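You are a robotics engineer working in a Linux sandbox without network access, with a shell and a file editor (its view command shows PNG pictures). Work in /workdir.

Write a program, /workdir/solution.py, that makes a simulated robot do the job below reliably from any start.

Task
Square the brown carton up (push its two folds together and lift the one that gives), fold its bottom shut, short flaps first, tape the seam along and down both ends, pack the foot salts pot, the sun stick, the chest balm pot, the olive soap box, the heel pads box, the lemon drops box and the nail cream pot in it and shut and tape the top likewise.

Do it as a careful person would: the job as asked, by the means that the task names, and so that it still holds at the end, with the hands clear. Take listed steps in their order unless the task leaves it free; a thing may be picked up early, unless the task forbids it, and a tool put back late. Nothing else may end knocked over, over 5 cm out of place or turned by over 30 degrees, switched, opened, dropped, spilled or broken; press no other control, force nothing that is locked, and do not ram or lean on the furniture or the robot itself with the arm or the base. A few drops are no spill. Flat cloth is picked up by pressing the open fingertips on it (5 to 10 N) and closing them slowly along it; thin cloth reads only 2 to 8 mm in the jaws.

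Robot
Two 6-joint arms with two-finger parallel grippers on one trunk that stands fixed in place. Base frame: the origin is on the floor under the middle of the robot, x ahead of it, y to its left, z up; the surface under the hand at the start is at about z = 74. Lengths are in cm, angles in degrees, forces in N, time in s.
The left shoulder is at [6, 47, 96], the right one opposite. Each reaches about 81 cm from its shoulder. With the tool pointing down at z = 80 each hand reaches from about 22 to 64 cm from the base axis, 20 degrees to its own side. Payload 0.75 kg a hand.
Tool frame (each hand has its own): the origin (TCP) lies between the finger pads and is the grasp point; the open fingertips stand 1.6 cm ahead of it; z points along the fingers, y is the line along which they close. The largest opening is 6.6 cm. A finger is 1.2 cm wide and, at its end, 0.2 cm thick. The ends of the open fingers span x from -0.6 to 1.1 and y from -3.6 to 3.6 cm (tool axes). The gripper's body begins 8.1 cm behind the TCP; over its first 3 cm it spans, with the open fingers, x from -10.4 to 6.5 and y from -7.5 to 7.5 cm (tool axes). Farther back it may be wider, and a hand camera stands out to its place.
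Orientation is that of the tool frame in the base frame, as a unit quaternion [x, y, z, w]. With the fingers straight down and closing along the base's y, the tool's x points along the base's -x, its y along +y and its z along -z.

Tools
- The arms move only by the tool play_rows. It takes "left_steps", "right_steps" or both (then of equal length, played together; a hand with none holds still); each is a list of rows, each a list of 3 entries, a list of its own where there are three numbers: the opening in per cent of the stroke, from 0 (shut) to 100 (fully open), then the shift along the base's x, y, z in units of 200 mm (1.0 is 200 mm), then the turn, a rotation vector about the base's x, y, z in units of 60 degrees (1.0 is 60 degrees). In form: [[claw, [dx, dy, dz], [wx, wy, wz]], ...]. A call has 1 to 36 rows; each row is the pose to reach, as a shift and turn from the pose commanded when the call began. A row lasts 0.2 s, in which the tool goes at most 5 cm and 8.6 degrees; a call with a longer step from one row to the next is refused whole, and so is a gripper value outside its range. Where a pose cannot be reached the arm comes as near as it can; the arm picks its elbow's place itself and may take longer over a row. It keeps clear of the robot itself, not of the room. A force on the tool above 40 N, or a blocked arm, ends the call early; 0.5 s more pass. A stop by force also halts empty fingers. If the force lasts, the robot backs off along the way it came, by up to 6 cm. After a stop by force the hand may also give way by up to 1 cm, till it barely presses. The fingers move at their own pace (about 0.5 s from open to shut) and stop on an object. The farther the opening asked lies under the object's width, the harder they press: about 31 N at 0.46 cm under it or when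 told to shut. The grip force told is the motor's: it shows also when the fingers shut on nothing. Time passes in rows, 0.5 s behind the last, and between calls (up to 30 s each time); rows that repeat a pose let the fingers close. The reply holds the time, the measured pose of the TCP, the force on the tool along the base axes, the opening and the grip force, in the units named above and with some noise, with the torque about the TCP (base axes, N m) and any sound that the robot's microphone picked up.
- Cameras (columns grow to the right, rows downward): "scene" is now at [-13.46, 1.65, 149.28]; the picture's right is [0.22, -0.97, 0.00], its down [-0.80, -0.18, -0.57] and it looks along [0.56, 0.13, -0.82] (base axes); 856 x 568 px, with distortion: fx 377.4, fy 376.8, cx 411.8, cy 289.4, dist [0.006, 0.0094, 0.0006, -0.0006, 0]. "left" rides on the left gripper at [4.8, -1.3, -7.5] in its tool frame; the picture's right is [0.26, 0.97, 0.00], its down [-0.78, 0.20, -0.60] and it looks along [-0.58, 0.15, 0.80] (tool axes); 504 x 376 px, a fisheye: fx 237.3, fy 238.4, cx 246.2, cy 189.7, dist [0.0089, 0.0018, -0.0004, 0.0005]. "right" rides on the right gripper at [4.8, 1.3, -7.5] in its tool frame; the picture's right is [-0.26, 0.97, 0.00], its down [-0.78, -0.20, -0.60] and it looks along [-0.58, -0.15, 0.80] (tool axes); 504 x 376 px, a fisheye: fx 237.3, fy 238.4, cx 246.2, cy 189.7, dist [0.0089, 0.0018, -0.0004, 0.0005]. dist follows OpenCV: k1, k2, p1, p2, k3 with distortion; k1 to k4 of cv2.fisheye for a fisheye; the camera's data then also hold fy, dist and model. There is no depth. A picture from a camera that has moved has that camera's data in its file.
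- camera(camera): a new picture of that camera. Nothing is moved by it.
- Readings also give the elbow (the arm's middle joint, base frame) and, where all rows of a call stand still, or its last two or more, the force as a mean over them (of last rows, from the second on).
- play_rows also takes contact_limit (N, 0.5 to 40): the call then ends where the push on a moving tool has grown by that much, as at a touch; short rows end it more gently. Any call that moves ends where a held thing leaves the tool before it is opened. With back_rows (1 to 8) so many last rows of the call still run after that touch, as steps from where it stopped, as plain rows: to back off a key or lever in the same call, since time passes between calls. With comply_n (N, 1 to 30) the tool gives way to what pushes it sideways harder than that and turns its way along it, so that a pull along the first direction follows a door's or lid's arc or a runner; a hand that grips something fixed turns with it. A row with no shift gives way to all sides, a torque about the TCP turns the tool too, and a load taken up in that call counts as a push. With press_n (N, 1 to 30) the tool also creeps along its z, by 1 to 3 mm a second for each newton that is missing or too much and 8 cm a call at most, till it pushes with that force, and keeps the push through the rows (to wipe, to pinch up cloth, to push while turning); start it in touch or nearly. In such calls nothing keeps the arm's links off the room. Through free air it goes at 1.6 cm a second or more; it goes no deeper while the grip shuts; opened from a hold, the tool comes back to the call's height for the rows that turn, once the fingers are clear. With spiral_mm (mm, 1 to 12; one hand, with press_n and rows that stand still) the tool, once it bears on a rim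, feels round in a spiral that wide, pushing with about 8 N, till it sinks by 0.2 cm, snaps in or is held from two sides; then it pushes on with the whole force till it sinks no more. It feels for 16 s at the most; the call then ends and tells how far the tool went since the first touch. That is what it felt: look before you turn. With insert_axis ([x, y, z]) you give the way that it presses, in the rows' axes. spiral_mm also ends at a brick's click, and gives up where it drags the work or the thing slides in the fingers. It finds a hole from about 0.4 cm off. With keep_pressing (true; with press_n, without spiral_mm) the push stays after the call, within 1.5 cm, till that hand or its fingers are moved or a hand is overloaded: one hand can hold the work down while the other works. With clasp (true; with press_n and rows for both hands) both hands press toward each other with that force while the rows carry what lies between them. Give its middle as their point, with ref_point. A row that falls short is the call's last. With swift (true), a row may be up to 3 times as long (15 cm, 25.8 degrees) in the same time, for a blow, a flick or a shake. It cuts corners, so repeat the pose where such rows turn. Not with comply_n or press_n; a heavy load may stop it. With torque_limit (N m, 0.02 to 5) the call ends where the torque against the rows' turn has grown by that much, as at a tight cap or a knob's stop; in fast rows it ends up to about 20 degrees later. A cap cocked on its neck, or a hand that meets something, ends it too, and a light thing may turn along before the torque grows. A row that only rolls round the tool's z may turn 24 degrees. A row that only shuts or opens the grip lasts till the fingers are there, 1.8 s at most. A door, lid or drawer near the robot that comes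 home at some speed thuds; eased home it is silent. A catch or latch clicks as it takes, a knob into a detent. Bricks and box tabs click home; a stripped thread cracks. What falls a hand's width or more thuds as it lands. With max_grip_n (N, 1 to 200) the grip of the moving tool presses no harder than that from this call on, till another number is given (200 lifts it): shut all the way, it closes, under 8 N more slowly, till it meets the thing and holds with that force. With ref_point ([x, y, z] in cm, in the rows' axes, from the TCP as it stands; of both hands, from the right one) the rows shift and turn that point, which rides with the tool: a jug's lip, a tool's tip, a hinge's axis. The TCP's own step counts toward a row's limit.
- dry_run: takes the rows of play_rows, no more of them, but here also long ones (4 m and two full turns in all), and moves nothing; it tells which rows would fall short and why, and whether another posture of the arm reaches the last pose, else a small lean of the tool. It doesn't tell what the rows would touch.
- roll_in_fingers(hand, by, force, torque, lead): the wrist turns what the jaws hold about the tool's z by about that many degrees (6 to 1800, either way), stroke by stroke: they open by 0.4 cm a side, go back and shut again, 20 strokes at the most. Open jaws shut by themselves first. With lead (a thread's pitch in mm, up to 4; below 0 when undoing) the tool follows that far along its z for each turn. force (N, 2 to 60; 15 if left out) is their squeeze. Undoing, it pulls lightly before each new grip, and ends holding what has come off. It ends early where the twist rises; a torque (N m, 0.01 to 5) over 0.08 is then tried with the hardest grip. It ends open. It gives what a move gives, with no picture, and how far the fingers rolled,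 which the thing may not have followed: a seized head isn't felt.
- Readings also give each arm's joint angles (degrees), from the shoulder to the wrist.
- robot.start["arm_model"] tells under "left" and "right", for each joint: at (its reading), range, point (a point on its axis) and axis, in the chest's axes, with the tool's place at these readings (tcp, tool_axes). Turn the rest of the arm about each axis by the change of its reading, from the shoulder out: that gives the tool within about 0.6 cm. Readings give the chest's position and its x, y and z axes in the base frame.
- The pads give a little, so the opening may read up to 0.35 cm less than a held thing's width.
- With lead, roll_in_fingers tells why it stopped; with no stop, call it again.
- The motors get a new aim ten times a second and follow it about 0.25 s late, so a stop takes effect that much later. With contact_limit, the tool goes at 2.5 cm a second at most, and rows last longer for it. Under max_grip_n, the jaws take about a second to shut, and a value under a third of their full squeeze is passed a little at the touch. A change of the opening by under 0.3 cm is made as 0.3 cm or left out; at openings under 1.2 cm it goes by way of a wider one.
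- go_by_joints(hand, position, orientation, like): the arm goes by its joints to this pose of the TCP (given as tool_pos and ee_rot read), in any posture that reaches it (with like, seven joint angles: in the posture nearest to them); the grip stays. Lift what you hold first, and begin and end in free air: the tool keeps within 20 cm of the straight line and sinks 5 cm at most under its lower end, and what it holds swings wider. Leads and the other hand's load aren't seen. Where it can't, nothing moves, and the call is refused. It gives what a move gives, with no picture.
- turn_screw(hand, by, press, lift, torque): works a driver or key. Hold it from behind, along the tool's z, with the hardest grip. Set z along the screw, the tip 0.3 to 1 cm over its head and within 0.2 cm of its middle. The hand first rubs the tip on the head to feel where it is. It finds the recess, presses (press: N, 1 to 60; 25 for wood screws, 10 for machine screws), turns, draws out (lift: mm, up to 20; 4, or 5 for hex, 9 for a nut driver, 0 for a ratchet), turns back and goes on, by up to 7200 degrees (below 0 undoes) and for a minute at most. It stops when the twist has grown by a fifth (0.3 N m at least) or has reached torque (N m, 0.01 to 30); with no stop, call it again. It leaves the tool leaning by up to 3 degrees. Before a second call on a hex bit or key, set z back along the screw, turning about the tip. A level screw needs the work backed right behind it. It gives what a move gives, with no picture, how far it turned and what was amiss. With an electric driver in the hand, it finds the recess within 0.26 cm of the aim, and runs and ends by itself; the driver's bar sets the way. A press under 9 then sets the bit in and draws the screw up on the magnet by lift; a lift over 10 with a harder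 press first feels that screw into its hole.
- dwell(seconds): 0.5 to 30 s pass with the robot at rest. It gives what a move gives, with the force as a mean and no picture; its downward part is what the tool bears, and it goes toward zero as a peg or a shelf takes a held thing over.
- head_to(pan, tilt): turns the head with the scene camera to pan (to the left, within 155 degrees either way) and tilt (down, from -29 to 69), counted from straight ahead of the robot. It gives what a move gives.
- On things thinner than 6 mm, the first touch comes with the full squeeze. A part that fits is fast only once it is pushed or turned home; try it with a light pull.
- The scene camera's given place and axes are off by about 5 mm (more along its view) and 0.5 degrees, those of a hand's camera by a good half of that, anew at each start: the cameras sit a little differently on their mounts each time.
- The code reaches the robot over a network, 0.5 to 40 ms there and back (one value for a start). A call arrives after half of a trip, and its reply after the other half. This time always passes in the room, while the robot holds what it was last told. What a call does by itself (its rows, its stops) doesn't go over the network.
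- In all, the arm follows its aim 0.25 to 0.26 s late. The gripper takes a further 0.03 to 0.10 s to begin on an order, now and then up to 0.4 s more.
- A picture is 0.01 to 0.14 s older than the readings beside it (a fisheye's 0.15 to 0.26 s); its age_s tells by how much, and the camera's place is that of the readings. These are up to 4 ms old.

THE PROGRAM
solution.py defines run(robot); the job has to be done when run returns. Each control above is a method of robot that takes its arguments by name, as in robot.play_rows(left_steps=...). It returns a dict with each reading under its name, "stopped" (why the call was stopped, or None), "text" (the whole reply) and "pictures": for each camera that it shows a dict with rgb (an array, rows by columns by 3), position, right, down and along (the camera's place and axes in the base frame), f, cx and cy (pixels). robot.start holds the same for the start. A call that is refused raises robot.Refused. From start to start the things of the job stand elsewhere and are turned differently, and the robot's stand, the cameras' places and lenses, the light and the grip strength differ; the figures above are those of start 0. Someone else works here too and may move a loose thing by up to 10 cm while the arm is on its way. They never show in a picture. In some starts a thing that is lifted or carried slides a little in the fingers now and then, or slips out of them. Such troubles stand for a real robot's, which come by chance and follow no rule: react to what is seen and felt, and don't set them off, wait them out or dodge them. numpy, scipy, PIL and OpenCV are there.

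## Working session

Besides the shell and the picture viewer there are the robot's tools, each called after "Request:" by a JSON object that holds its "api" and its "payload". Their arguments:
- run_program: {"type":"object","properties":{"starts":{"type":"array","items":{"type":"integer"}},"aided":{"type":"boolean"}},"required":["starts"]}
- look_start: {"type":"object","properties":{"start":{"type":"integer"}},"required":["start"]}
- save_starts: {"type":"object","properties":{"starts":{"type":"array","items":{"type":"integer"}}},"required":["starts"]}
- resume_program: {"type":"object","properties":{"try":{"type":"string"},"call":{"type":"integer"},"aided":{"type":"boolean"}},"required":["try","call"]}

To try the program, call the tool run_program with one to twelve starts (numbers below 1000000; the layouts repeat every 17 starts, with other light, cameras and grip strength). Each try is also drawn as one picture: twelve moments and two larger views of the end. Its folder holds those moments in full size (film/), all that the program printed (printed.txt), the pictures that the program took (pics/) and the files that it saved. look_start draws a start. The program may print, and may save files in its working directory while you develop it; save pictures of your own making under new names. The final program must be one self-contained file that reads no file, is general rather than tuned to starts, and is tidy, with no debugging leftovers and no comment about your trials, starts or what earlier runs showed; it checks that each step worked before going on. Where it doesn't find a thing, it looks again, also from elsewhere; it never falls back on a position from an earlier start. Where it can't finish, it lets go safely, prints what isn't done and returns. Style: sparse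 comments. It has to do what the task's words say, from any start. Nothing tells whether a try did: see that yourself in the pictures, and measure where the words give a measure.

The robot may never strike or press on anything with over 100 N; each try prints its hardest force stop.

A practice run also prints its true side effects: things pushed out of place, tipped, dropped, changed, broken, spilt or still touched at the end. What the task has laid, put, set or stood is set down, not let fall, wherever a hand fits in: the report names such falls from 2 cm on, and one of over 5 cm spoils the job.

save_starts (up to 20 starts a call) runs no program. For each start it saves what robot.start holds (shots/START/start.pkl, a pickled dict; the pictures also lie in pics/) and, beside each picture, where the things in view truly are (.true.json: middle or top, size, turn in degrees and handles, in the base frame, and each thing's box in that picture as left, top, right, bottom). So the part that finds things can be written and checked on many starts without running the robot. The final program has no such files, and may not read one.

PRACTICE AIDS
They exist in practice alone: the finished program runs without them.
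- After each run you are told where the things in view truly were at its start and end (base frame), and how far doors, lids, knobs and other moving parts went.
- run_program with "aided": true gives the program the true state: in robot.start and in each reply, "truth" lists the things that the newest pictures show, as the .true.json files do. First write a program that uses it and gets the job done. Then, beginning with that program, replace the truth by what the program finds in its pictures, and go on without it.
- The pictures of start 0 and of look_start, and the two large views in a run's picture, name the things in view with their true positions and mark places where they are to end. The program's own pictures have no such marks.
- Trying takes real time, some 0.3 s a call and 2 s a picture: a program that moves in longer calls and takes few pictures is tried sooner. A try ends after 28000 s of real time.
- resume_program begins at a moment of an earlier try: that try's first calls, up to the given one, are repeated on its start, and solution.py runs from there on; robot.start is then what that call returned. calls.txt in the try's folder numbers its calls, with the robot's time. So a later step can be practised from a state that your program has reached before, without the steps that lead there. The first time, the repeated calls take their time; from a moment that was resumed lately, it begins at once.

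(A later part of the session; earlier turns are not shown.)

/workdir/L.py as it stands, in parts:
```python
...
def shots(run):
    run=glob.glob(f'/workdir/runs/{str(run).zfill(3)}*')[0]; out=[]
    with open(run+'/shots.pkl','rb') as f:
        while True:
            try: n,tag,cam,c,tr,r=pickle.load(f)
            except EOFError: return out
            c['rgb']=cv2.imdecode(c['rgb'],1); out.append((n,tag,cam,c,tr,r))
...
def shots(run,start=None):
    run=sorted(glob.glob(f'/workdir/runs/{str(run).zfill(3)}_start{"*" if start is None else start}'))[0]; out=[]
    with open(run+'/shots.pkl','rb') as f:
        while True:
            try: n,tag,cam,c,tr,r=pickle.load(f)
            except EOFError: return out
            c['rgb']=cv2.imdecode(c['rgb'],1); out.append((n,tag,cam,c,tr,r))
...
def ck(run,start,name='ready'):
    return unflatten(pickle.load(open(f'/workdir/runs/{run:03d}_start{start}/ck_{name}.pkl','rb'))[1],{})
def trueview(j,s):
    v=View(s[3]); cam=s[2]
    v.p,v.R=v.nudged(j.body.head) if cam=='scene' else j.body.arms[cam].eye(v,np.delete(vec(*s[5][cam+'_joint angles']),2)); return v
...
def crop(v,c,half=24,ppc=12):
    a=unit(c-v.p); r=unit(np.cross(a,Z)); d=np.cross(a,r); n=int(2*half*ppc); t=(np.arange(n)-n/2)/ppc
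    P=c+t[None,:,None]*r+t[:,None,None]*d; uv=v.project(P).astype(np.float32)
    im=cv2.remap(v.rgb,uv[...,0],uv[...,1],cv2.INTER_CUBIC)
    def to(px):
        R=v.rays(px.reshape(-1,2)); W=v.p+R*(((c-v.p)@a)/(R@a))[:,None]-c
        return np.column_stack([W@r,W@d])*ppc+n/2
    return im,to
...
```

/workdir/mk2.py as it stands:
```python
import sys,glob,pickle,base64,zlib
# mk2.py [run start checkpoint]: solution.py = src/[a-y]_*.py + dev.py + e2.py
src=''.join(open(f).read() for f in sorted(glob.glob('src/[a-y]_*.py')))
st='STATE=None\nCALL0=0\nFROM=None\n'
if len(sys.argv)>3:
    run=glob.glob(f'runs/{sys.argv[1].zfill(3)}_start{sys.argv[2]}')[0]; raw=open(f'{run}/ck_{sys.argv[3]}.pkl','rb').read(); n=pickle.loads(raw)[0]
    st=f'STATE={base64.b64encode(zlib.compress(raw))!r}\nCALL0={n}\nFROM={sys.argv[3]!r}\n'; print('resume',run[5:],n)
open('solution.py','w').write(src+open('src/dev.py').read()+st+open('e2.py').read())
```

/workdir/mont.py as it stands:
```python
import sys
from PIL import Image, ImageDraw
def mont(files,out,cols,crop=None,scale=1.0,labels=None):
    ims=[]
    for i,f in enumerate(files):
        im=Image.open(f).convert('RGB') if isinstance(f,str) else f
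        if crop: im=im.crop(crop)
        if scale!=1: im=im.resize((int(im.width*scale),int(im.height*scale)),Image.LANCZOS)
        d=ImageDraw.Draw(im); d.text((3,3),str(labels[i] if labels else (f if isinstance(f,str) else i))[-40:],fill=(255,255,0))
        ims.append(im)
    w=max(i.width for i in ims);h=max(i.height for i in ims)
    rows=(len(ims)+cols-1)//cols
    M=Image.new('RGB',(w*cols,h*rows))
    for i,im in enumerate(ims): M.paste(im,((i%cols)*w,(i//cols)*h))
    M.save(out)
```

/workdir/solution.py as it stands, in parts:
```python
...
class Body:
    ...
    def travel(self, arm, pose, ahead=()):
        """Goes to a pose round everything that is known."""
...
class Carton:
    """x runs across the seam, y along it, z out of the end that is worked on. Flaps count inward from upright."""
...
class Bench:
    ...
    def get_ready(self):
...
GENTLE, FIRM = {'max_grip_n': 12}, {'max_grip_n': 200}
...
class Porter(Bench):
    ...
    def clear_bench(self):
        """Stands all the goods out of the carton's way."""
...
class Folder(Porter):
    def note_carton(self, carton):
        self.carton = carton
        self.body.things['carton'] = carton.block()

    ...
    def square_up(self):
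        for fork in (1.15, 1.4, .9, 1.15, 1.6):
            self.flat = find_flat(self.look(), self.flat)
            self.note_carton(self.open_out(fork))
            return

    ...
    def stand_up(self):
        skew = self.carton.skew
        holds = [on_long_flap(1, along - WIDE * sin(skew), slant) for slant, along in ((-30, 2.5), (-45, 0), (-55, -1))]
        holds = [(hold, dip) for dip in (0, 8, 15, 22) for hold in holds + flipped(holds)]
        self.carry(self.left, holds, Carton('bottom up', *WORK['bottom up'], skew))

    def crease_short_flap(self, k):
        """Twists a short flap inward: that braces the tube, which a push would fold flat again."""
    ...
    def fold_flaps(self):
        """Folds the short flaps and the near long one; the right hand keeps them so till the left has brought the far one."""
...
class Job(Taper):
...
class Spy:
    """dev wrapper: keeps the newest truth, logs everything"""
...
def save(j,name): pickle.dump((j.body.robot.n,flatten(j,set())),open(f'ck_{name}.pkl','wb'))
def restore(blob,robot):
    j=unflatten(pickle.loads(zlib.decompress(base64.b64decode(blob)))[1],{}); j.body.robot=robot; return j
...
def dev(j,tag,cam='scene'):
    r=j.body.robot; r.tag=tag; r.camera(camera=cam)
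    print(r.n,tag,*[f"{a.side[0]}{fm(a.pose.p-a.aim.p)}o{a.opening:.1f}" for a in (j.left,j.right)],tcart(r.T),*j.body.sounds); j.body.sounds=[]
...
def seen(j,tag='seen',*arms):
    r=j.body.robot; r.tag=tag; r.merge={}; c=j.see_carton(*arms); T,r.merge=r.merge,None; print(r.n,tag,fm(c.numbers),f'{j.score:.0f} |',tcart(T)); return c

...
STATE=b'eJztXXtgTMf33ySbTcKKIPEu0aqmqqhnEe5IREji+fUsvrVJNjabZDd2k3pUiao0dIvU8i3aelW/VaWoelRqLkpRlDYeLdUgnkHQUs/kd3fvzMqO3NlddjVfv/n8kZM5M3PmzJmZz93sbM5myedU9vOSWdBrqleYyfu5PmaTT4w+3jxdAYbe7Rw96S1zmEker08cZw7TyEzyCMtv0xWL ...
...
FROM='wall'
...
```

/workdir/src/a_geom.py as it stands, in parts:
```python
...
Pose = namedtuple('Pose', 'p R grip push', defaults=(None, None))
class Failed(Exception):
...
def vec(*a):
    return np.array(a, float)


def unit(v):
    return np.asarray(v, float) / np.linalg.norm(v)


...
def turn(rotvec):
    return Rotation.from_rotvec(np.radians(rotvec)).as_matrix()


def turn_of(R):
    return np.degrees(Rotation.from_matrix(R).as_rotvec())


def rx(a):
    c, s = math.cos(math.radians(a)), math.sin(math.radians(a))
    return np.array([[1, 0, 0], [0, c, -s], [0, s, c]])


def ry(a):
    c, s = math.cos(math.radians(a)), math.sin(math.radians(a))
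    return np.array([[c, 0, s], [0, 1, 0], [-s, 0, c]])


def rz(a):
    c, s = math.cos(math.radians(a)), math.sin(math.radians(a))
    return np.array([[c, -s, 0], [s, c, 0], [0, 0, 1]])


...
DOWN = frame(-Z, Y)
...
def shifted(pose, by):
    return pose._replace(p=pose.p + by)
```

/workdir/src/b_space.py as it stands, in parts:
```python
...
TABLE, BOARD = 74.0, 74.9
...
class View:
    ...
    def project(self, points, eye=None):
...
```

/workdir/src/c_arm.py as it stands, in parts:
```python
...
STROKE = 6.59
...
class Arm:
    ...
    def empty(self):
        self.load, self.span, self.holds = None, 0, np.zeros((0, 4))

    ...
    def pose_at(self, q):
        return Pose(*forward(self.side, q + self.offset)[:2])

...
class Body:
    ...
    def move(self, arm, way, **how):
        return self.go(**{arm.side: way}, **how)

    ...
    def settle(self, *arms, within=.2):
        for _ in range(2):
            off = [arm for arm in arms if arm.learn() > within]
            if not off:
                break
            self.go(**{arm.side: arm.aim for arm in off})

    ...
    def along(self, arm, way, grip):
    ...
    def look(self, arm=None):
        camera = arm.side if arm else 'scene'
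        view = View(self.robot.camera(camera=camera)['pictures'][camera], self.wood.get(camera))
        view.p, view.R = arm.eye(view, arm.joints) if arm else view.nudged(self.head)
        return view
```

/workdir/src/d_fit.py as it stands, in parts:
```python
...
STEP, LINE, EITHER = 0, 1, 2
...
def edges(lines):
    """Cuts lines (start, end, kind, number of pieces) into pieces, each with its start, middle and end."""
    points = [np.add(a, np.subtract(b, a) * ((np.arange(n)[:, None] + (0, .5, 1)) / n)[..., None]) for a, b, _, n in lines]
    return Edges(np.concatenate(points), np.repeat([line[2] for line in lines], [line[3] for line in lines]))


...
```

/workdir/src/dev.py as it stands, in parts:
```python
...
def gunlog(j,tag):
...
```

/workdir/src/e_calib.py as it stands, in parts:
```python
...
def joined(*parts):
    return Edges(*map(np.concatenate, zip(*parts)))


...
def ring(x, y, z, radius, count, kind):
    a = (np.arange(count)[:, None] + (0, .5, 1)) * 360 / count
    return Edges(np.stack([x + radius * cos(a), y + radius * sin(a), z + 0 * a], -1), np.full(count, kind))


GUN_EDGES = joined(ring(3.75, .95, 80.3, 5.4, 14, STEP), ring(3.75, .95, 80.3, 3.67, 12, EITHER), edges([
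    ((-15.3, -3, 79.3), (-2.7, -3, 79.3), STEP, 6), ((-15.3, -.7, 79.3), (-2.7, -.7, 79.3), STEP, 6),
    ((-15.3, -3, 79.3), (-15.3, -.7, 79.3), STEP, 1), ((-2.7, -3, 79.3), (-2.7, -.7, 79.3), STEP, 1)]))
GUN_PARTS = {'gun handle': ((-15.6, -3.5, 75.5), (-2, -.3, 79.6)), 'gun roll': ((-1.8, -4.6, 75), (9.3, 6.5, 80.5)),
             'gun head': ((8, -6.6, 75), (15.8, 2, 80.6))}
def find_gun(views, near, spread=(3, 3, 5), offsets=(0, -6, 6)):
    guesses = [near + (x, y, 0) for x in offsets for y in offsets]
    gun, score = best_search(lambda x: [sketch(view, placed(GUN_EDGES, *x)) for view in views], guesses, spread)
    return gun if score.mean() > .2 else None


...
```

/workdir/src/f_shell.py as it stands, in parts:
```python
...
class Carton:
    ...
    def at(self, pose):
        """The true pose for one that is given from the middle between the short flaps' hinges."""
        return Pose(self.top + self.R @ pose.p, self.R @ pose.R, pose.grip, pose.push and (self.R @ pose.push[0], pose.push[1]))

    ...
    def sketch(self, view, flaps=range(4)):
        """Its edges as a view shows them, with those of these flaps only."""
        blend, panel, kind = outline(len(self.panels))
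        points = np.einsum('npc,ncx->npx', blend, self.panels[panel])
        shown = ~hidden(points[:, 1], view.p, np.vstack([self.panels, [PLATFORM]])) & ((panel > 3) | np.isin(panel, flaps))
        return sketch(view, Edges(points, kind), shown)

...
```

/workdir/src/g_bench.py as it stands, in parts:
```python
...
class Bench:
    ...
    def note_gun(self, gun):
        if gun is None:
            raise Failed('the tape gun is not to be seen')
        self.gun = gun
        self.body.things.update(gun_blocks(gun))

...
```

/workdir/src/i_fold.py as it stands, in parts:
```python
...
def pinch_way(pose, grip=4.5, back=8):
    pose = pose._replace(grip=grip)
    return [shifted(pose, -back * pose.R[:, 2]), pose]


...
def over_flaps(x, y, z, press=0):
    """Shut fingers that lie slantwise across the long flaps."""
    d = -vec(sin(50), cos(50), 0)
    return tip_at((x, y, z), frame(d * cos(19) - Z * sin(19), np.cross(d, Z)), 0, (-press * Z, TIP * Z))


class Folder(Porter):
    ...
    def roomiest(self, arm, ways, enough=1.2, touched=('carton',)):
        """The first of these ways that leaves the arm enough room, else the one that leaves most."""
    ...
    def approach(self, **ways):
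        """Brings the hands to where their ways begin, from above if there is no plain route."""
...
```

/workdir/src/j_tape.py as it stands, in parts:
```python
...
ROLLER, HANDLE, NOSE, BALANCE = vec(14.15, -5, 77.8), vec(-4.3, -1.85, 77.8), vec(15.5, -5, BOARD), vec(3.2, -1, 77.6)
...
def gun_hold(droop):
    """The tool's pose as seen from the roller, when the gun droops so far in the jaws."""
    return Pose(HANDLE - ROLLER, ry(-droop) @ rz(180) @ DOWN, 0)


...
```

View /workdir/v/a.png

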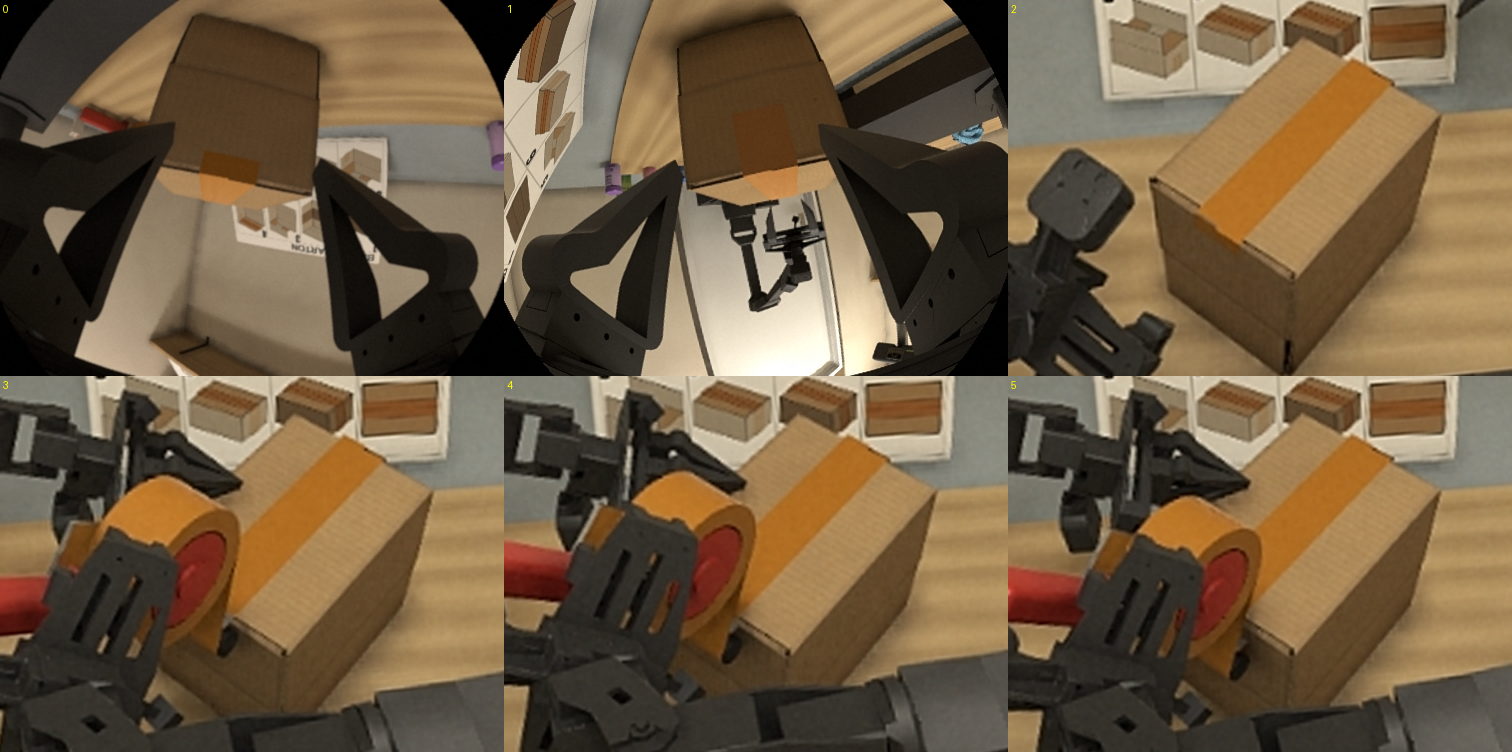

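```bash
cd /workdir && cat > c22.py <<'E'
from L import *
def truegun(s,j):
    T={t['name']:t for t in s[4]}; t=T['red tape gun']; q=np.delete(vec(*s[5]['right_joint angles']),2); P=j.right.pose_at(q)
    h = vec(*t['handles'][0]); d = unit(vec(*t['centre']) - h)
    w = unit(np.cross(d, -P.R[:, 1])); u = turn(-10.2 * w) @ d; G = np.column_stack([u, np.cross(w, u), w])
    return h + 23.5 * u - 3.3 * G[:, 1], G, P
if __name__=='__main__':
    j=ck(78,2,'gun'); S={s[0]:s for s in shots(78,2)}; ims=[]
    for n in (358,363,379,383,389):
        s=S[n]; v=trueview(j,s); o,G,P=truegun(s,j); H=gun_hold(40); G0=P.R@H.R.T; o0=P.p-G0@H.p
        im,to=crop(v,o0+G0@vec(-11,3,0),18,14)
        E=joined(GUN_EDGES,ring(14.15,-5,80.3,1.6,8,STEP))
        for m in to(v.project(o0+(E.points[:,1]-ROLLER)@G0.T)): cv2.circle(im,(int(m[0]*4),int(m[1]*4)),7,(0,255,0),-1,cv2.LINE_AA,2)
        ims.append(Image.fromarray(im)); print(n,(o-o0)@G0)
    ims.append(Image.fromarray(S[359][3]['rgb']))
    mont(ims,'v/a.png',3)
E
python c22.py
```

```text
358 [0.92 0.06 0.11]
363 [1.02 0.1  0.19]
379 [1.41 0.37 0.21]
383 [1.31 0.19 0.25]
389 [1.42 0.73 0.12]
```

View /workdir/v/a.png

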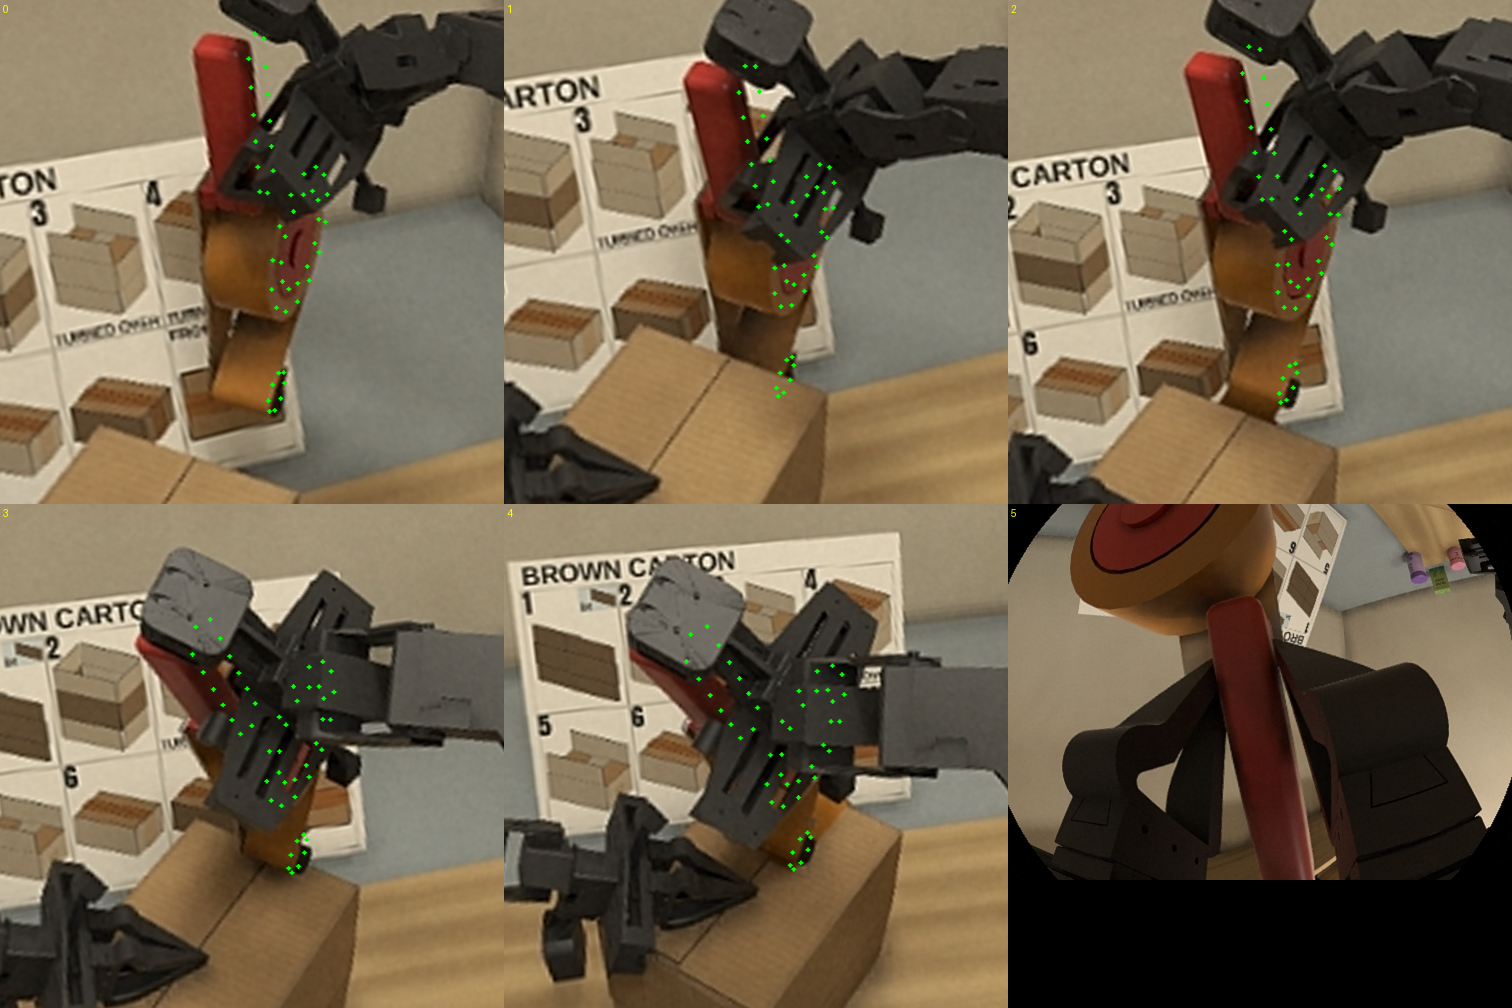

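```bash
cd /workdir && cat > c20.py <<'E'
from c22 import *
ims=[]
for run,n in ((78,358),(75,360),(79,428)):
    j=ck(78,2,'gun'); S={s[0]:s for s in shots(run,2)}
    if run==79: n=419
    s=S[n]; v=trueview(j,s); o,G,P=truegun(s,j); H=gun_hold(40); G0=P.R@H.R.T; o0=P.p-G0@H.p
    im,to=crop(v,o0+G0@vec(-13,3,0),19,17)
    E=joined(GUN_EDGES,ring(14.15,-5,80.3,1.6,8,STEP))
    for m in to(v.project(o+(-.45,0,0)+(E.points[:,1]-ROLLER)@G.T)): cv2.circle(im,(int(m[0]*4),int(m[1]*4)),7,(0,255,0),-1,cv2.LINE_AA,2)
    ims.append(Image.fromarray(im).crop((100,0,560,646))); print(n,(o-o0)@G0,turn_of(G0.T@G), {t['name']:t for t in s[4]}['red tape gun'])
mont(ims,'v/a.png',3)
E
python c20.py
```

```text
358 [0.92 0.06 0.11] [-0.01 -1.42  0.77] {'name': 'red tape gun', 'centre': [52.7, -24.2, 106.2], 'size': [30.7, 12.5, 5.8], 'yaw': -51.0, 'tilt': 89, 'foot_top_z': [89.9, 122.5], 'handles': [[50.4, -21.7, 115.1]]}
360 [ 1.02 -0.   -0.49] [0.   0.32 0.53] {'name': 'red tape gun', 'centre': [52.8, -24.3, 105.8], 'size': [30.7, 12.5, 5.8], 'yaw': -46.0, 'tilt': 90, 'foot_top_z': [89.6, 122.0], 'handles': [[50.4, -22.0, 114.7]]}
419 [ 1.45 -2.13  0.14] [ 0.12 -2.73 -5.15] {'name': 'red tape gun', 'centre': [18.1, 8.2, 105.8], 'size': [30.7, 12.5, 5.8], 'yaw': -48.0, 'tilt': 89, 'foot_top_z': [89.3, 122.3], 'handles': [[14.0, 12.7, 113.1]]}
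```

View /workdir/v/a.png

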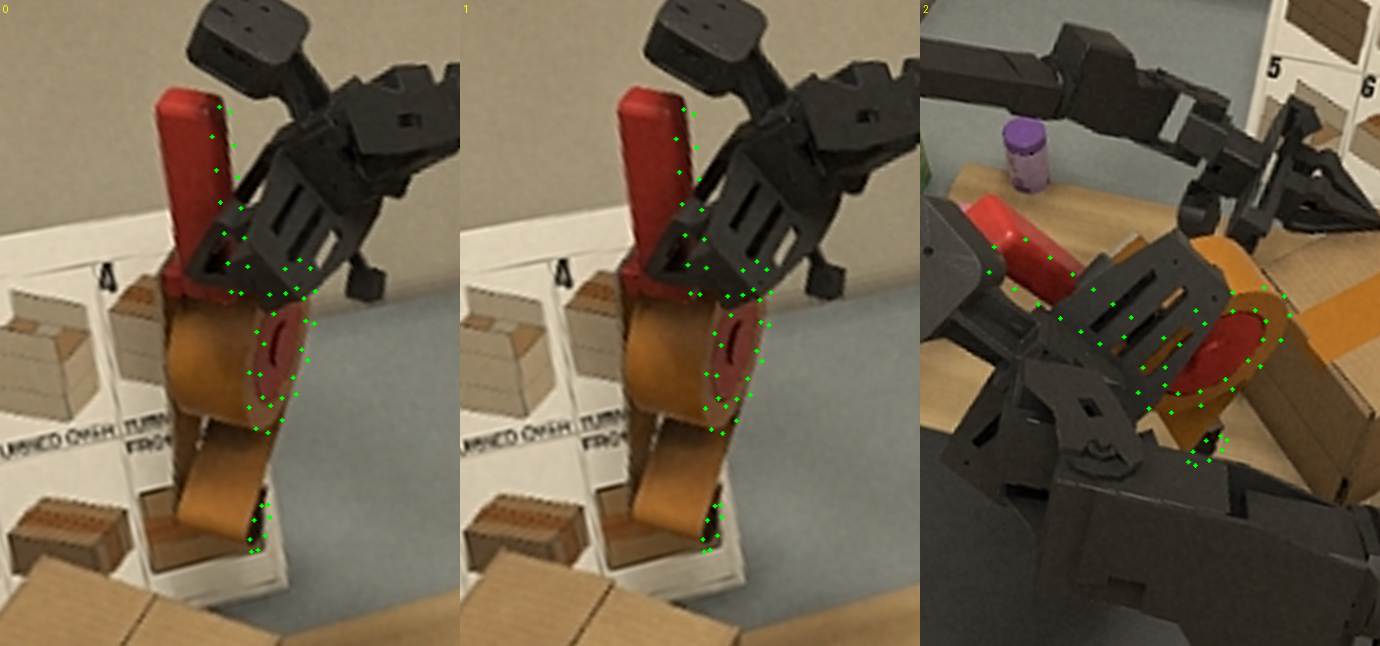

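```bash
cd /workdir && cat > src/j_tape.py <<'E'


# ---------------------------------------------------------------- the tape gun

ROLLER, HANDLE, NOSE, BALANCE = vec(14.15, -5, 77.8), vec(-4.3, -1.85, 77.8), vec(15.5, -5, BOARD), vec(3.2, -1, 77.6)
DROOP, GUN_WEIGHT = 40, 4.2
HANGING_EDGES = joined(ring(3.75, .95, 80.2, 5.3, 14, STEP), ring(3.75, .95, 80.2, 3.6, 12, EITHER), ring(14, -5, 80.3, 1.4, 6, STEP), edges([
    ((-15, -2.8, 76.4), (-3, -2.8, 76.4), STEP, 6), ((-15, -1, 79.1), (-9, -1, 79.1), STEP, 3), ((-15.4, -1, 76.6), (-15.4, -1, 79), STEP, 1)]))

# The roller's place along the seam and its height, the gun's lean, and the push along and down. Under 45 degrees the blade cuts.
BESIDE = (-20, 1, 8)
UP_THE_WALL = ((-14.5, -4.7, 15), (-12.5, -4.7, 15, 4), (-11.8, -4.7, 15, 9), (-11.8, 0, 15, 9), (-12.5, 1, 15, 3))
ONTO_THE_TOP = ((-12.3, 3, 15), (-9.5, 3.2, 25), (-9.5, 1.8, 30, 0, 8), (-8.5, 1.8, 30, 3, 8), (-3, 1.8, 30, 3, 8))
ALONG_THE_TOP = ((10.6, 1.8, 38, 3, 8), (10.8, 3, 42), (13.5, 3.5, 60), (14.3, 1.5, 68), (13.8, 0, 68))
DOWN_THE_WALL = ((12.2, 0, 68, -9), (12.2, -1, 68, -9, 3), (12.2, -4, 68, -9, 3))
CUT = ((12.2, -4, 38, -8), (14, -4, 38), (19, -2, 35), (19, 7, 25))


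def gun_hold(droop):
    """The tool's pose as seen from the roller, when the gun droops so far in the jaws."""
    return Pose(HANDLE - ROLLER, ry(-droop) @ rz(180) @ DOWN, 0)


def raising_way(gun, roll):
    """Lifts the handle while the nose rests: first the gun swivels in the jaws, then the hand tips along."""
    handle, way = rz(gun[2]) @ HANDLE + (*gun[:2], 0), []
    for t in np.linspace(0, 1, 6):
        G = rz(gun[2] - 25 * t) @ ry(DROOP * t / .6)
        way.append(Pose(vec(*handle[:2] + (0, 7 * t), BOARD + G[2] @ (HANDLE - NOSE)),
                        G @ rx(roll * (1 - t)) @ gun_hold(min(DROOP * t / .6, DROOP)).R, 0))
    return way + [shifted(way[-1], vec(0, 2, 5))]


def find_hold(view, tool, hold):
    """How the gun hangs in the jaws, if it is near this hold."""
    def changed(x):
        R = turn((0, x[3], x[4]))
        return hold._replace(p=hold.p - x[:3], R=R @ hold.R)

    def model(x):
        held = changed(x)
        points = (HANGING_EDGES.points - ROLLER - held.p) @ held.R @ tool.R.T + tool.p
        return [sketch(view, HANGING_EDGES._replace(points=points))]

    x, score = best_search(model, [(.8, 0, 0, droop, 0) for droop in (0, -8, 8)], (1, .2, .5, 4, 1.5), 12)
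    return changed(x) if score.sum() > 7 else None


class Taper(Folder):
    def rolling(self, y, z, lean, along=0, down=0):
        G, hold = rx(-lean) @ rz(180) @ ry(90), self.gun_hold
        push = (vec(0, along, -down), -hold.p @ hold.R) if along or down else None
        return self.carton.at(Pose(vec(0, y, z) + G @ hold.p, G @ hold.R, 0, push))

    def roll(self, steps, speed=.8):
        """Returns the sounds that it made."""
        self.body.sounds = []
        if not self.body.move(self.right, [self.rolling(*step) for step in steps], speed=speed, spin=5, hold=1):
            raise Failed('the tape gun was stopped')
        heard = list(self.body.sounds); gunlog(self, steps[-1])
        return heard

    def gun_way(self):
        ways = [raising_way(self.gun, -roll) + [self.rolling(*BESIDE)] for roll in range(11)]
        return self.roomiest(self.right, [pinch_way(way[0], STROKE, 9) + way for way in ways], .8, GUN_PARTS)

    def take_gun(self):
        body, arm, self.gun_hold = self.body, self.right, gun_hold(DROOP)
        for _ in range(4):
            self.approach(right=self.gun_way())
            was = self.gun
            self.note_gun(find_gun([body.look(), body.look(arm)], was)); print('gun', was, self.gun)
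            if math.dist(was[:2], self.gun[:2]) < 1:
                break
        way = self.gun_way()
        body.move(arm, way[:2], speed=1.5, options=FIRM)
        body.move(arm, way[2])
        if not 1.7 < arm.opening < 2.9:
            body.move(arm, way[1::-1], speed=1.5)
            raise Failed('the hand missed the tape gun')
        arm.load = GUN_WEIGHT / 2, np.zeros(3)
        body.move(arm, way[3:6], speed=1.2, options={'max_grip_n': 10}, hold=1)
        body.move(arm, way[5], options=FIRM, hold=2)
        body.move(arm, way[6:8], speed=1.2, spin=5)
        arm.load = GUN_WEIGHT, (BALANCE - HANDLE) @ self.gun_hold.R
        body.move(arm, way[8:], speed=2, spin=6)

    def put_gun_back(self):
        body, arm, self.gun_hold = self.body, self.right, gun_hold(DROOP)
        way = self.gun_way()
        body.move(arm, way[:7:-1], speed=2.5, spin=6)
        body.settle(arm)
        arm.load = GUN_WEIGHT / 2, np.zeros(3)
        body.move(arm, way[7:1:-1], speed=1.2, spin=5)
        arm.empty()
        body.move(arm, way[1])
        body.move(arm, way[0], speed=2)

    def hold_down(self, *steps):
        self.body.move(self.left, [self.carton.at(over_flaps(*step)) for step in steps], speed=1.2)

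    def lay_strip(self):
        """One strip up the right wall, along the seam and down the left wall; says whether it ran unbroken."""
        body, arm = self.body, self.right
        body.settle(arm)
        hold = find_hold(body.look(), arm.pose, self.gun_hold)
        if hold is None:
            raise Failed('the tape gun is not to be seen in the hand')
        print('hold', hold.p - gun_hold(DROOP).p, turn_of(hold.R @ gun_hold(DROOP).R.T)); self.gun_hold = hold
        self.roll(UP_THE_WALL[:1], 2)
        body.settle(arm)
        heard = [self.roll(UP_THE_WALL[1:]), self.roll(ONTO_THE_TOP)]
        self.hold_down((-2.5, 2.5, 1.1), (-1, 2.5, 2.8), (5.5, 0, 2.8), (5.5, 0, .9), (5.5, 0, .9, 20))
        heard.append(self.roll(ALONG_THE_TOP))
        body.settle(arm)
        heard.append(self.roll(DOWN_THE_WALL))
        self.roll(CUT[:2])
        self.roll(CUT[2:], 2)
        self.hold_down((5.5, 0, .9), (7, 1, 4), (14, 4, 12))
        self.roll([(-20, 7, 10), BESIDE], 3)
        return all('rip' in sounds and 'snap' not in sounds for sounds in heard)
E
cat > c20.py <<'E'
from c22 import *
for run,n in ((78,358),(75,360),(78,379),(76,389)):
    j=ck(78,2,'gun'); S={s[0]:s for s in shots(run,2)}
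    s=S[n]; v=trueview(j,s); o,G,P=truegun(s,j); H=gun_hold(40); G0=P.R@H.R.T; o0=P.p-G0@H.p
    o_=best_search; 
    def best_search(*a):
        r=o_(*a); print('  x',r[0],r[1].sum()); return r
    import L; L.best_search=best_search
    h=find_hold(v,P,H); L.best_search=best_search=o_
    G1=P.R@h.R.T; o1=P.p-G1@h.p
    print(n,'true',(o-o0)@G0,'fit',(o1-o0)@G0)
E
python c20.py
```

```text
  x [ 1.31 -0.08 -0.5   1.75  0.07] 18.572376042587965
358 true [0.92 0.06 0.11] fit [ 1.31 -0.1   0.1 ]
  x [ 1.3  -0.09 -0.52  0.05 -0.2 ] 19.11834420911181
360 true [ 1.02 -0.   -0.49] fit [ 1.31 -0.02 -0.5 ]
  x [ 1.91 -0.14 -0.68  2.13 -0.64] 18.882068684863402
379 true [1.41 0.37 0.21] fit [1.95 0.09 0.08]
  x [ 1.78 -0.14 -0.7  -0.44 -1.24] 17.829974756715988
389 true [ 1.11  0.23 -0.73] fit [ 1.84  0.29 -0.85]
```

```bash
cd /workdir && sed -i 's/ROLLER, HANDLE, NOSE, BALANCE = vec(14.15, -5, 77.8)/ROLLER, HANDLE, NOSE, BALANCE = vec(13.75, -5, 77.8)/' src/j_tape.py && cat > e2.py <<'E'
def walls(j):
    for k,arm in ((1,j.left),(-1,j.right)):
        for hd in (0,25*k,-25*k):
            try: j.body.travel(arm,j.carton.at(Pose(vec(0,k*22,3),rz(-k*90+hd)@ry(-45)@DOWN,STROKE))); j.dev('wall',arm.side); break
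            except Failed as e: print(e)
def taped(j):
    j.note_carton(Carton('bottom up',36.2,-9,46.5,2,(90,90,90,90)))
    j.hold_down((-2.5,2.5,1.1,20)); j.take_gun(); gunlog(j,'ready'); print(j.lay_strip()); j.put_gun_back(); walls(j); print(j.body.robot.T.get('red tape gun')); seen(j)
STEPS=[('ready',lambda j:j.get_ready()),('clear',lambda j:j.clear_bench()),('open',lambda j:(j.square_up(),seen(j))),('stood',lambda j:(j.stand_up(),seen(j))),
       ('creased',lambda j:(j.crease_short_flap(1),seen(j))),('creased2',lambda j:(j.crease_short_flap(-1),seen(j))),('shut',lambda j:(j.fold_flaps(),seen(j,'seen',j.right))),
       ('taped',taped)]
def run(robot):
    robot=Spy(robot); j=restore(STATE,robot) if STATE else Job(robot); names=[n for n,_ in STEPS]
    for name,f in STEPS[names.index(FROM)+1 if FROM else 0:]: f(j); save(j,name)
E
python mk2.py 74 2 shut; sed -n '/^def cup/,$p' runs/061_start3/solution.py | cut -c1-260; cat runs/061_start3/printed.txt | cut -c1-200
```

```text
resume 074_start2 337
def cup(k,c,B,p,sy,g=5,out=0,F=0,j=1):
    n,m,u=B.T; d=k*unit(n+j*m)
    return tip_at(c+k*(11.4*n+j*7.9*m)+(out-2.5+.6*abs(sin(p)))*d,frame(-d*cos(p)-u*sin(p),sy*np.cross(d,u)),g,(-k*F*unit(11.4*n+j*7.9*m),TIP*Z))
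def poke(o,c,q,z,lean=20,g=0):
    return tip_at(c+q*o+z*Z,frame(-Z*cos(lean)-o*sin(lean),np.cross(o,Z)),g)
def rollway(cc,yaw,y1,c1,p1=38):
    pts=np.array([(i*11.4,j*7.9,z) for i in (1,-1) for j in (1,-1) for z in (-10.8,7.1)]); way=[]; D=unit(vec(11.4,7.9,0))
    for t in np.linspace(0,1,37):
        r=186*t; Bt=boxframe(yaw+(y1-yaw)*t)@turn(-r*D); ct=cc*(1-t)+c1*t; ct[2]=74.9+2.5-(pts@Bt.T)[:,2].min()
        way.append((ct,Bt,(30 if t<.5 else p1)*cos(r)))
    return way
def run(robot):
    robot=Spy(robot); b=restore(STATE,robot); b.picture('scene')
    def rep(tag):
        b.picture('scene'); t=robot.T.get('brown carton',{}); print(robot.n,tag,[fm(a.p-a.aim.p) for a in (b.left,b.right)],' '.join(f for f in flaps(b).split() if f[1]=='t'),t.get('centre'),t.get('yaw'),t.get('tilt'),*b.sounds); b.sounds=[]
    def both(way,**kw): return b.go(**{h:[w[h] for w in way] for h in SIDE},**kw)
    if FROM=='moved':
        c,n=tbox(b); yaw=atan(-n[0],n[1]); cc=c-6.5*Z; B=boxframe(yaw)
        W=lambda cc,B,p,**kw:{h:cup(k,cc,B,p,-k,**kw) for h,k in SIDE.items()}
        way=[W(*w,F=8) for w in rollway(cc,yaw,5,vec(38,0,0))]
        b.go(right=shifted(b.right.aim,3*Z),left=shifted(b.left.aim,vec(0,3,4)))
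        for h,p in W(cc+12*Z,B,35,out=6).items(): b.swing(h,p,[w[h] for w in way])
        b.go(**W(cc,B,30,out=4)); b.settle('left','right'); both([W(cc,B,30,out=1.5),W(cc,B,30),W(cc,B,30,F=8)],speed=.7,hold=1)
        both(way); rep(180); ct=vec(38,0,81.7); Bt=boxframe(5)@turn(-180*unit(vec(11.4,7.9,0)))
        both([W(ct,Bt,-38,F=8),W(ct,Bt,-38,F=2)],speed=.6); rep('down'); both([W(ct,Bt,-38,g=6.5),W(ct,Bt,-38,g=6.5,out=4.5)],speed=1.5); both([W(ct+14*Z,Bt,-38,g=6.5,out=5)]); rep('free'); save(b,'turned')
    c,n=tbox(b,'top'); m=np.cross(n,Z); m*=np.sign(m[1]); print(c,m)
    P=lambda q,z,**kw:{h:poke(k*m,c,q,z,**kw) for h,k in SIDE.items()}
    if FROM!='opened':
        arc=lambda a,r=6:P(7.7+r*sin(a)-.9*cos(a),.3+r*cos(a)+.5*sin(a),lean=np.interp(a,(0,60),(20,10)))
        for h,p in P(6,12).items(): b.swing(h,p,[arc(0)[h],arc(110)[h]])
        b.settle('left','right'); b.go(**P(5.5,6.3)); b.settle('left','right'); rep('in')
        for a0,a1 in ((0,15),(15,45),(45,90),(90,120)):
            both([arc(a) for a in np.arange(a0,a1+1,15)],speed=.8,hold=1); rep(a1)
            if a1 in (45,90): both([arc(a) for a in np.arange(a1,-1,-15)]); rep('rest'); both([arc(a) for a in np.arange(0,a1+1,15)])
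        both([arc(a) for a in np.arange(a1,29,-15)]); b.go(**P(11,12)); rep('rest'); b.take(robot.dwell(seconds=20)); rep('later'); save(b,'opened')
    b.go(**P(17.5,10,lean=25)); b.go(**P(17.5,1.5,lean=25)); b.settle('left','right')
    for way in ([(13,3)],[(10,5)],[(8,5.8)],[(6,5.5)],[(4.5,4.8)]):
        both([P(*w,lean=25) for w in way],speed=.8,hold=1); rep(way)
        if way[0][0]<9: b.go(**P(13,6,lean=25)); rep('rest')
    b.go(**P(15,12,lean=25)); save(b,'restored')
294 180 ['(-0.4,-0.2,0.3)', '(0.6,0.8,1.1)'] bt=6 lt=0 rt=-0 [41.5, -6.4, 83.5] -158.0 83
296 down ['(-0.3,-0.3,0.1)', '(0.1,0.6,0.7)'] lt=0 rt=-0 [41.5, -6.7, 80.1] -160.0 90
299 free ['(0.1,0.2,-0.4)', '(0.2,-0.1,-0.1)'] bt=6 ft=0 lt=0 rt=-0 [41.5, -6.7, 80.1] -160.0 90
[38.5  0.4 84.8] [-0.35  0.94  0.  ]
STOP 306 stopped in row 1 (right hand): the force on the tool passed its limit at 44 N (t
307 in ['(0.0,0.0,0.0)', '(0.0,0.0,0.0)'] bt=14 ft=1 lt=0 rt=-0 [41.5, -6.7, 80.1] -160.0 90
309 15 ['(0.7,-0.1,1.9)', '(-2.5,1.9,-1.6)'] bt=-10 ft=-7 lt=0 rt=-0 [41.4, -6.7, 80.1] -160.0 90
311 45 ['(-0.1,-0.2,1.3)', '(-2.7,2.4,-0.8)'] bt=-43 ft=-18 lt=0 rt=-0 [41.7, -7.4, 80.1] -157.0 90
313 rest ['(-0.2,0.1,0.3)', '(-1.2,0.4,-1.2)'] bt=-40 ft=-6 lt=0 rt=-0 [43.4, -10.8, 80.1] -156.0 90
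316 90 ['(-0.6,-0.1,-0.3)', '(-2.0,1.6,-0.9)'] bt=-18 ft=-6 rt=-0 [43.7, -11.5, 80.1] -156.0 81
318 rest ['(-0.3,0.4,-0.6)', '(-0.6,0.4,-1.2)'] bt=-18 ft=-6 lt=0 rt=-0 [44.4, -12.9, 80.1] -152.0 90
321 120 ['(-0.6,-0.1,-0.0)', '(-1.7,1.7,0.6)'] ft=-6 rt=-0 [44.5, -12.9, 80.1] -152.0 90
324 rest ['(-0.5,-0.4,-0.8)', '(-1.6,1.7,-1.8)'] bt=-18 ft=-6 lt=0 rt=-0 [44.5, -12.9, 80.1] -152.0 90
326 later ['(-0.5,-0.3,-0.4)', '(-1.6,1.8,-1.0)'] bt=-18 ft=-6 lt=0 rt=-0 [44.5, -12.9, 80.1] -152.0 90
STOP 328 stopped in row 3 (right hand): the force on the tool passed its limit at 48 N (t
330 [(13, 3)] ['(-0.6,-0.4,0.1)', '(-1.7,1.6,-0.6)'] bt=-18 ft=67 lt=0 rt=-0 [44.8, -12.6, 80.1] -152.0 90
332 [(10, 5)] ['(-0.6,-0.4,-0.1)', '(-1.6,1.0,-1.3)'] bt=-18 ft=46 lt=0 rt=-0 [43.3, -9.6, 80.1] -153.0 90
334 [(8, 5.8)] ['(-0.5,-0.4,-0.1)', '(-1.6,0.8,-1.6)'] bt=-11 ft=38 lt=0 rt=-0 [42.3, -7.7, 80.1] -156.0 90
336 rest ['(-0.4,-0.5,0.0)', '(-1.7,1.2,-1.7)'] bt=-14 ft=33 lt=0 rt=-0 [42.3, -7.7, 80.1] -156.0 90
338 [(6, 5.5)] ['(-0.4,-0.0,-0.2)', '(-1.0,0.2,-1.6)'] bt=5 ft=50 lt=0 rt=-0 [42.5, -7.6, 80.1] -159.0 90
340 rest ['(-0.4,-0.5,-0.1)', '(-1.6,1.5,-1.8)'] bt=-5 ft=33 lt=0 rt=-0 [42.5, -7.6, 80.1] -159.0 90
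342 [(4.5, 4.8)] ['(0.4,0.6,-0.2)', '(0.5,-1.2,-1.6)'] bt=20 ft=55 lt=0 rt=-0 [43.8, -7.1, 80.1] -159.0 90
344 rest ['(-0.5,-0.7,-0.1)', '(-1.8,1.2,-1.8)'] bt=3 ft=33 lt=0 rt=-0 [42.3, -7.3, 80.1] -162.0 90
```

Request:
{"api": "resume_program", "payload": {"try": "074_start2", "call": 337, "aided": true}}

```text
start 2: the program ran to its end; ended at 587 s after 56 calls; force stops 0; side effects: none; picture: runs/080_start2/film.png
truly, at the start (base frame, cm): foot salts pot middle [58.5, 2.2, 77.9], turned 83.0 degrees; brown carton inside top [33.0, 1.0, 82.7], turned -90.0 degrees; sun stick middle [53.9, -34.2, 78.8], turned -14.0 degrees; chest balm pot middle [51.5, 26.4, 77.0], turned 97.0 degrees; olive soap box middle [30.3, 26.1, 78.6], turned 143.0 degrees; heel pads box middle [57.8, -24.8, 77.2], turned -108.0 degrees; lemon drops box middle [27.2, -32.7, 77.9], turned -98.0 degrees; nail cream pot middle [37.4, 28.8, 77.4], turned -21.0 degrees; brown carton back wall middle [37.5, -14.0, 76.0], turned to 178.0 degrees (shut 90.0, open 0.0); brown carton back bottom flap middle [28.6, -14.0, 76.0], turned to 0.0 degrees (shut 90.0, open 0.0); packing board middle [37.5, -6.5, 74.4], turned -90.0 degrees; brown carton back top flap middle [46.4, -14.0, 76.0], turned to 0.0 degrees (shut 90.0, open 0.0); brown carton front bottom flap middle [28.6, 1.0, 75.1], turned to 0.0 degrees (shut 90.0, open 0.0); brown carton left wall middle [37.5, 4.5, 75.7], turned to 2.0 degrees (shut 90.0, open 0.0); brown carton left bottom flap middle [29.0, 4.5, 75.7], turned to 0.0 degrees (shut 90.0, open 0.0); brown carton front top flap middle [46.4, 1.0, 75.1], turned to 0.0 degrees (shut 90.0, open 0.0)
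truly, at the end (base frame, cm): brown carton middle [30.9, -14.3, 87.5], turned -43.0 degrees; foot salts pot middle [53.8, 32.3, 78.6], turned 47.0 degrees; brown carton inside top [36.2, -8.8, 92.0], turned -43.0 degrees; sun stick middle [50.2, -57.7, 77.9], turned -104.0 degrees; chest balm pot middle [32.7, 35.4, 77.0], turned -173.0 degrees; olive soap box middle [49.6, 45.2, 77.7], turned 180.0 degrees; heel pads box middle [26.6, -58.0, 77.5], turned 93.0 degrees; lemon drops box middle [42.8, -57.8, 77.0], turned -180.0 degrees; nail cream pot middle [42.6, 35.4, 77.4], turned 159.0 degrees; brown carton right bottom flap middle [41.8, -13.9, 92.2], turned to 90.0 degrees (shut 90.0, open 0.0); brown carton right wall middle [44.5, -16.6, 87.5], turned to 88.1 degrees (shut 90.0, open 0.0); brown carton left bottom flap middle [30.9, -3.9, 92.2], turned to 90.0 degrees (shut 90.0, open 0.0); brown carton front bottom flap middle [33.5, -11.6, 92.6], turned to 90.3 degrees (shut 90.0, open 0.0); brown carton left wall middle [28.2, -1.2, 87.5], turned to 88.1 degrees (shut 90.0, open 0.0); red tape gun middle [39.7, -45.6, 77.8], turned -1.0 degrees; brown carton back bottom flap middle [39.2, -6.3, 92.6], turned to 90.3 degrees (shut 90.0, open 0.0)
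truly, parts that move: brown carton back wall turns from 90 (shut) to 0 (open) degrees: 178 at the start, 91.9 to 178 on the way, 91.9 at the end; brown carton back bottom flap turns from 90 (shut) to 0 (open) degrees: 0 at the start, 0 to 90.3 on the way, 90.3 at the end; brown carton back top flap turns from 90 (shut) to 0 (open) degrees: 0 at the start, 0 to 0 on the way, 0 at the end; brown carton front bottom flap turns from 90 (shut) to 0 (open) degrees: 0 at the start, 0 to 90.3 on the way, 90.3 at the end; brown carton left wall turns from 90 (shut) to 0 (open) degrees: 2 at the start, 2 to 88.1 on the way, 88.1 at the end; brown carton left bottom flap turns from 90 (shut) to 0 (open) degrees: 0 at the start, 0 to 90 on the way, 90 at the end; brown carton front top flap turns from 90 (shut) to 0 (open) degrees: 0 at the start, 0 to 0 on the way, 0 at the end; brown carton right bottom flap turns from 90 (shut) to 0 (open) degrees: 90 at the start, 90 to 90 on the way, 90 at the end
gun [ 38.73 -45.35  -0.35] [ 38.86 -45.49  -0.37]
350 ready read(-0.1,-19.5,1.1) true(0.1,-19.6,0.1) lean8 side-0 droop40 box(-0.0,-0.1) bb=90 fb=90 lb=90
hold [-1.24  0.07  0.41] [0.   0.59 0.13]
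355 (-14.5, -4.7, 15) read(-0.3,-14.5,-4.8) true(-0.3,-14.4,-4.7) lean15 side0 droop40 box(-0.0,-0.1) bb=90 fb=90 lb=90
358 (-12.5, 1, 15, 3) read(0.1,-11.2,1.2) true(0.4,-12.0,1.2) lean16 side1 droop40 box(-0.1,-0.1) bb=90 fb=90 lb=90 rip
360 (-3, 1.8, 30, 3, 8) read(0.2,-1.9,1.7) true(0.2,-2.7,1.8) lean32 side1 droop39 box(-0.1,-0.0) bb=90 fb=90 lb=90 rip rip
364 (13.8, 0, 68) read(0.2,14.1,0.3) true(-0.6,13.5,0.3) lean69 side1 droop38 box(0.1,0.0) bb=90 fb=90 lb=90 rip rip rip rip
368 (12.2, -4, 68, -9, 3) read(-0.2,12.3,-4.3) true(-1.4,12.5,-5.4) lean66 side-0 droop37 box(0.2,-0.0) bb=90 fb=90 lb=90 rip rip
370 (14, -4, 38) read(-0.2,14.0,-4.4) true(-1.5,15.8,-5.6) lean33 side-2 droop37 box(0.2,-0.0) bb=90 fb=90 lb=90 snap
372 (19, 7, 25) read(0.1,18.9,6.1) true(-0.8,19.9,5.3) lean23 side-1 droop39 box(0.2,-0.0) bb=90 fb=90 lb=90
375 (-20, 1, 8) read(0.1,-20.0,0.1) true(0.5,-19.1,0.1) lean5 side-0 droop40 box(0.2,-0.0) bb=90 fb=90 lb=90
True
383 wall l(-0.0,-0.0,-0.9)o6.6 r(0.2,0.1,0.2)o6.6 a=88 bb=90 fb=90 lb=90 C[30.9, -14.3, 87.5] y-43.0 t90
386 wall l(-0.1,0.0,-0.8)o6.6 r(-0.1,0.1,-0.1)o6.6 a=88 fb=90 lb=90 rb=90 C[30.9, -14.3, 87.5] y-43.0 t90
None
393 seen (36.0,-8.8,46.7,2.1,67.6,85.9,107.0,91.6) 96 | a=88 bb=90 fb=90 lb=90 rb=90 C[30.9, -14.3, 87.5] y-43.0 t90
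```

```bash
cd /workdir && cat > c20.py <<'E'
from L import *
S={s[0]:s for s in shots(80,2)}
sc=[n for n in S if S[n][2]=='scene']
ims=[Image.fromarray(S[n][3]['rgb']) for n in (383,386)]+[Image.fromarray(crop(View(S[n][3]),vec(35,-8,90),21,12)[0]).crop((0,60,504,436)) for n in (sc[-1],)]
mont(ims,'v/a.png',3)
E
python c20.py
```

```text
(no output)
```

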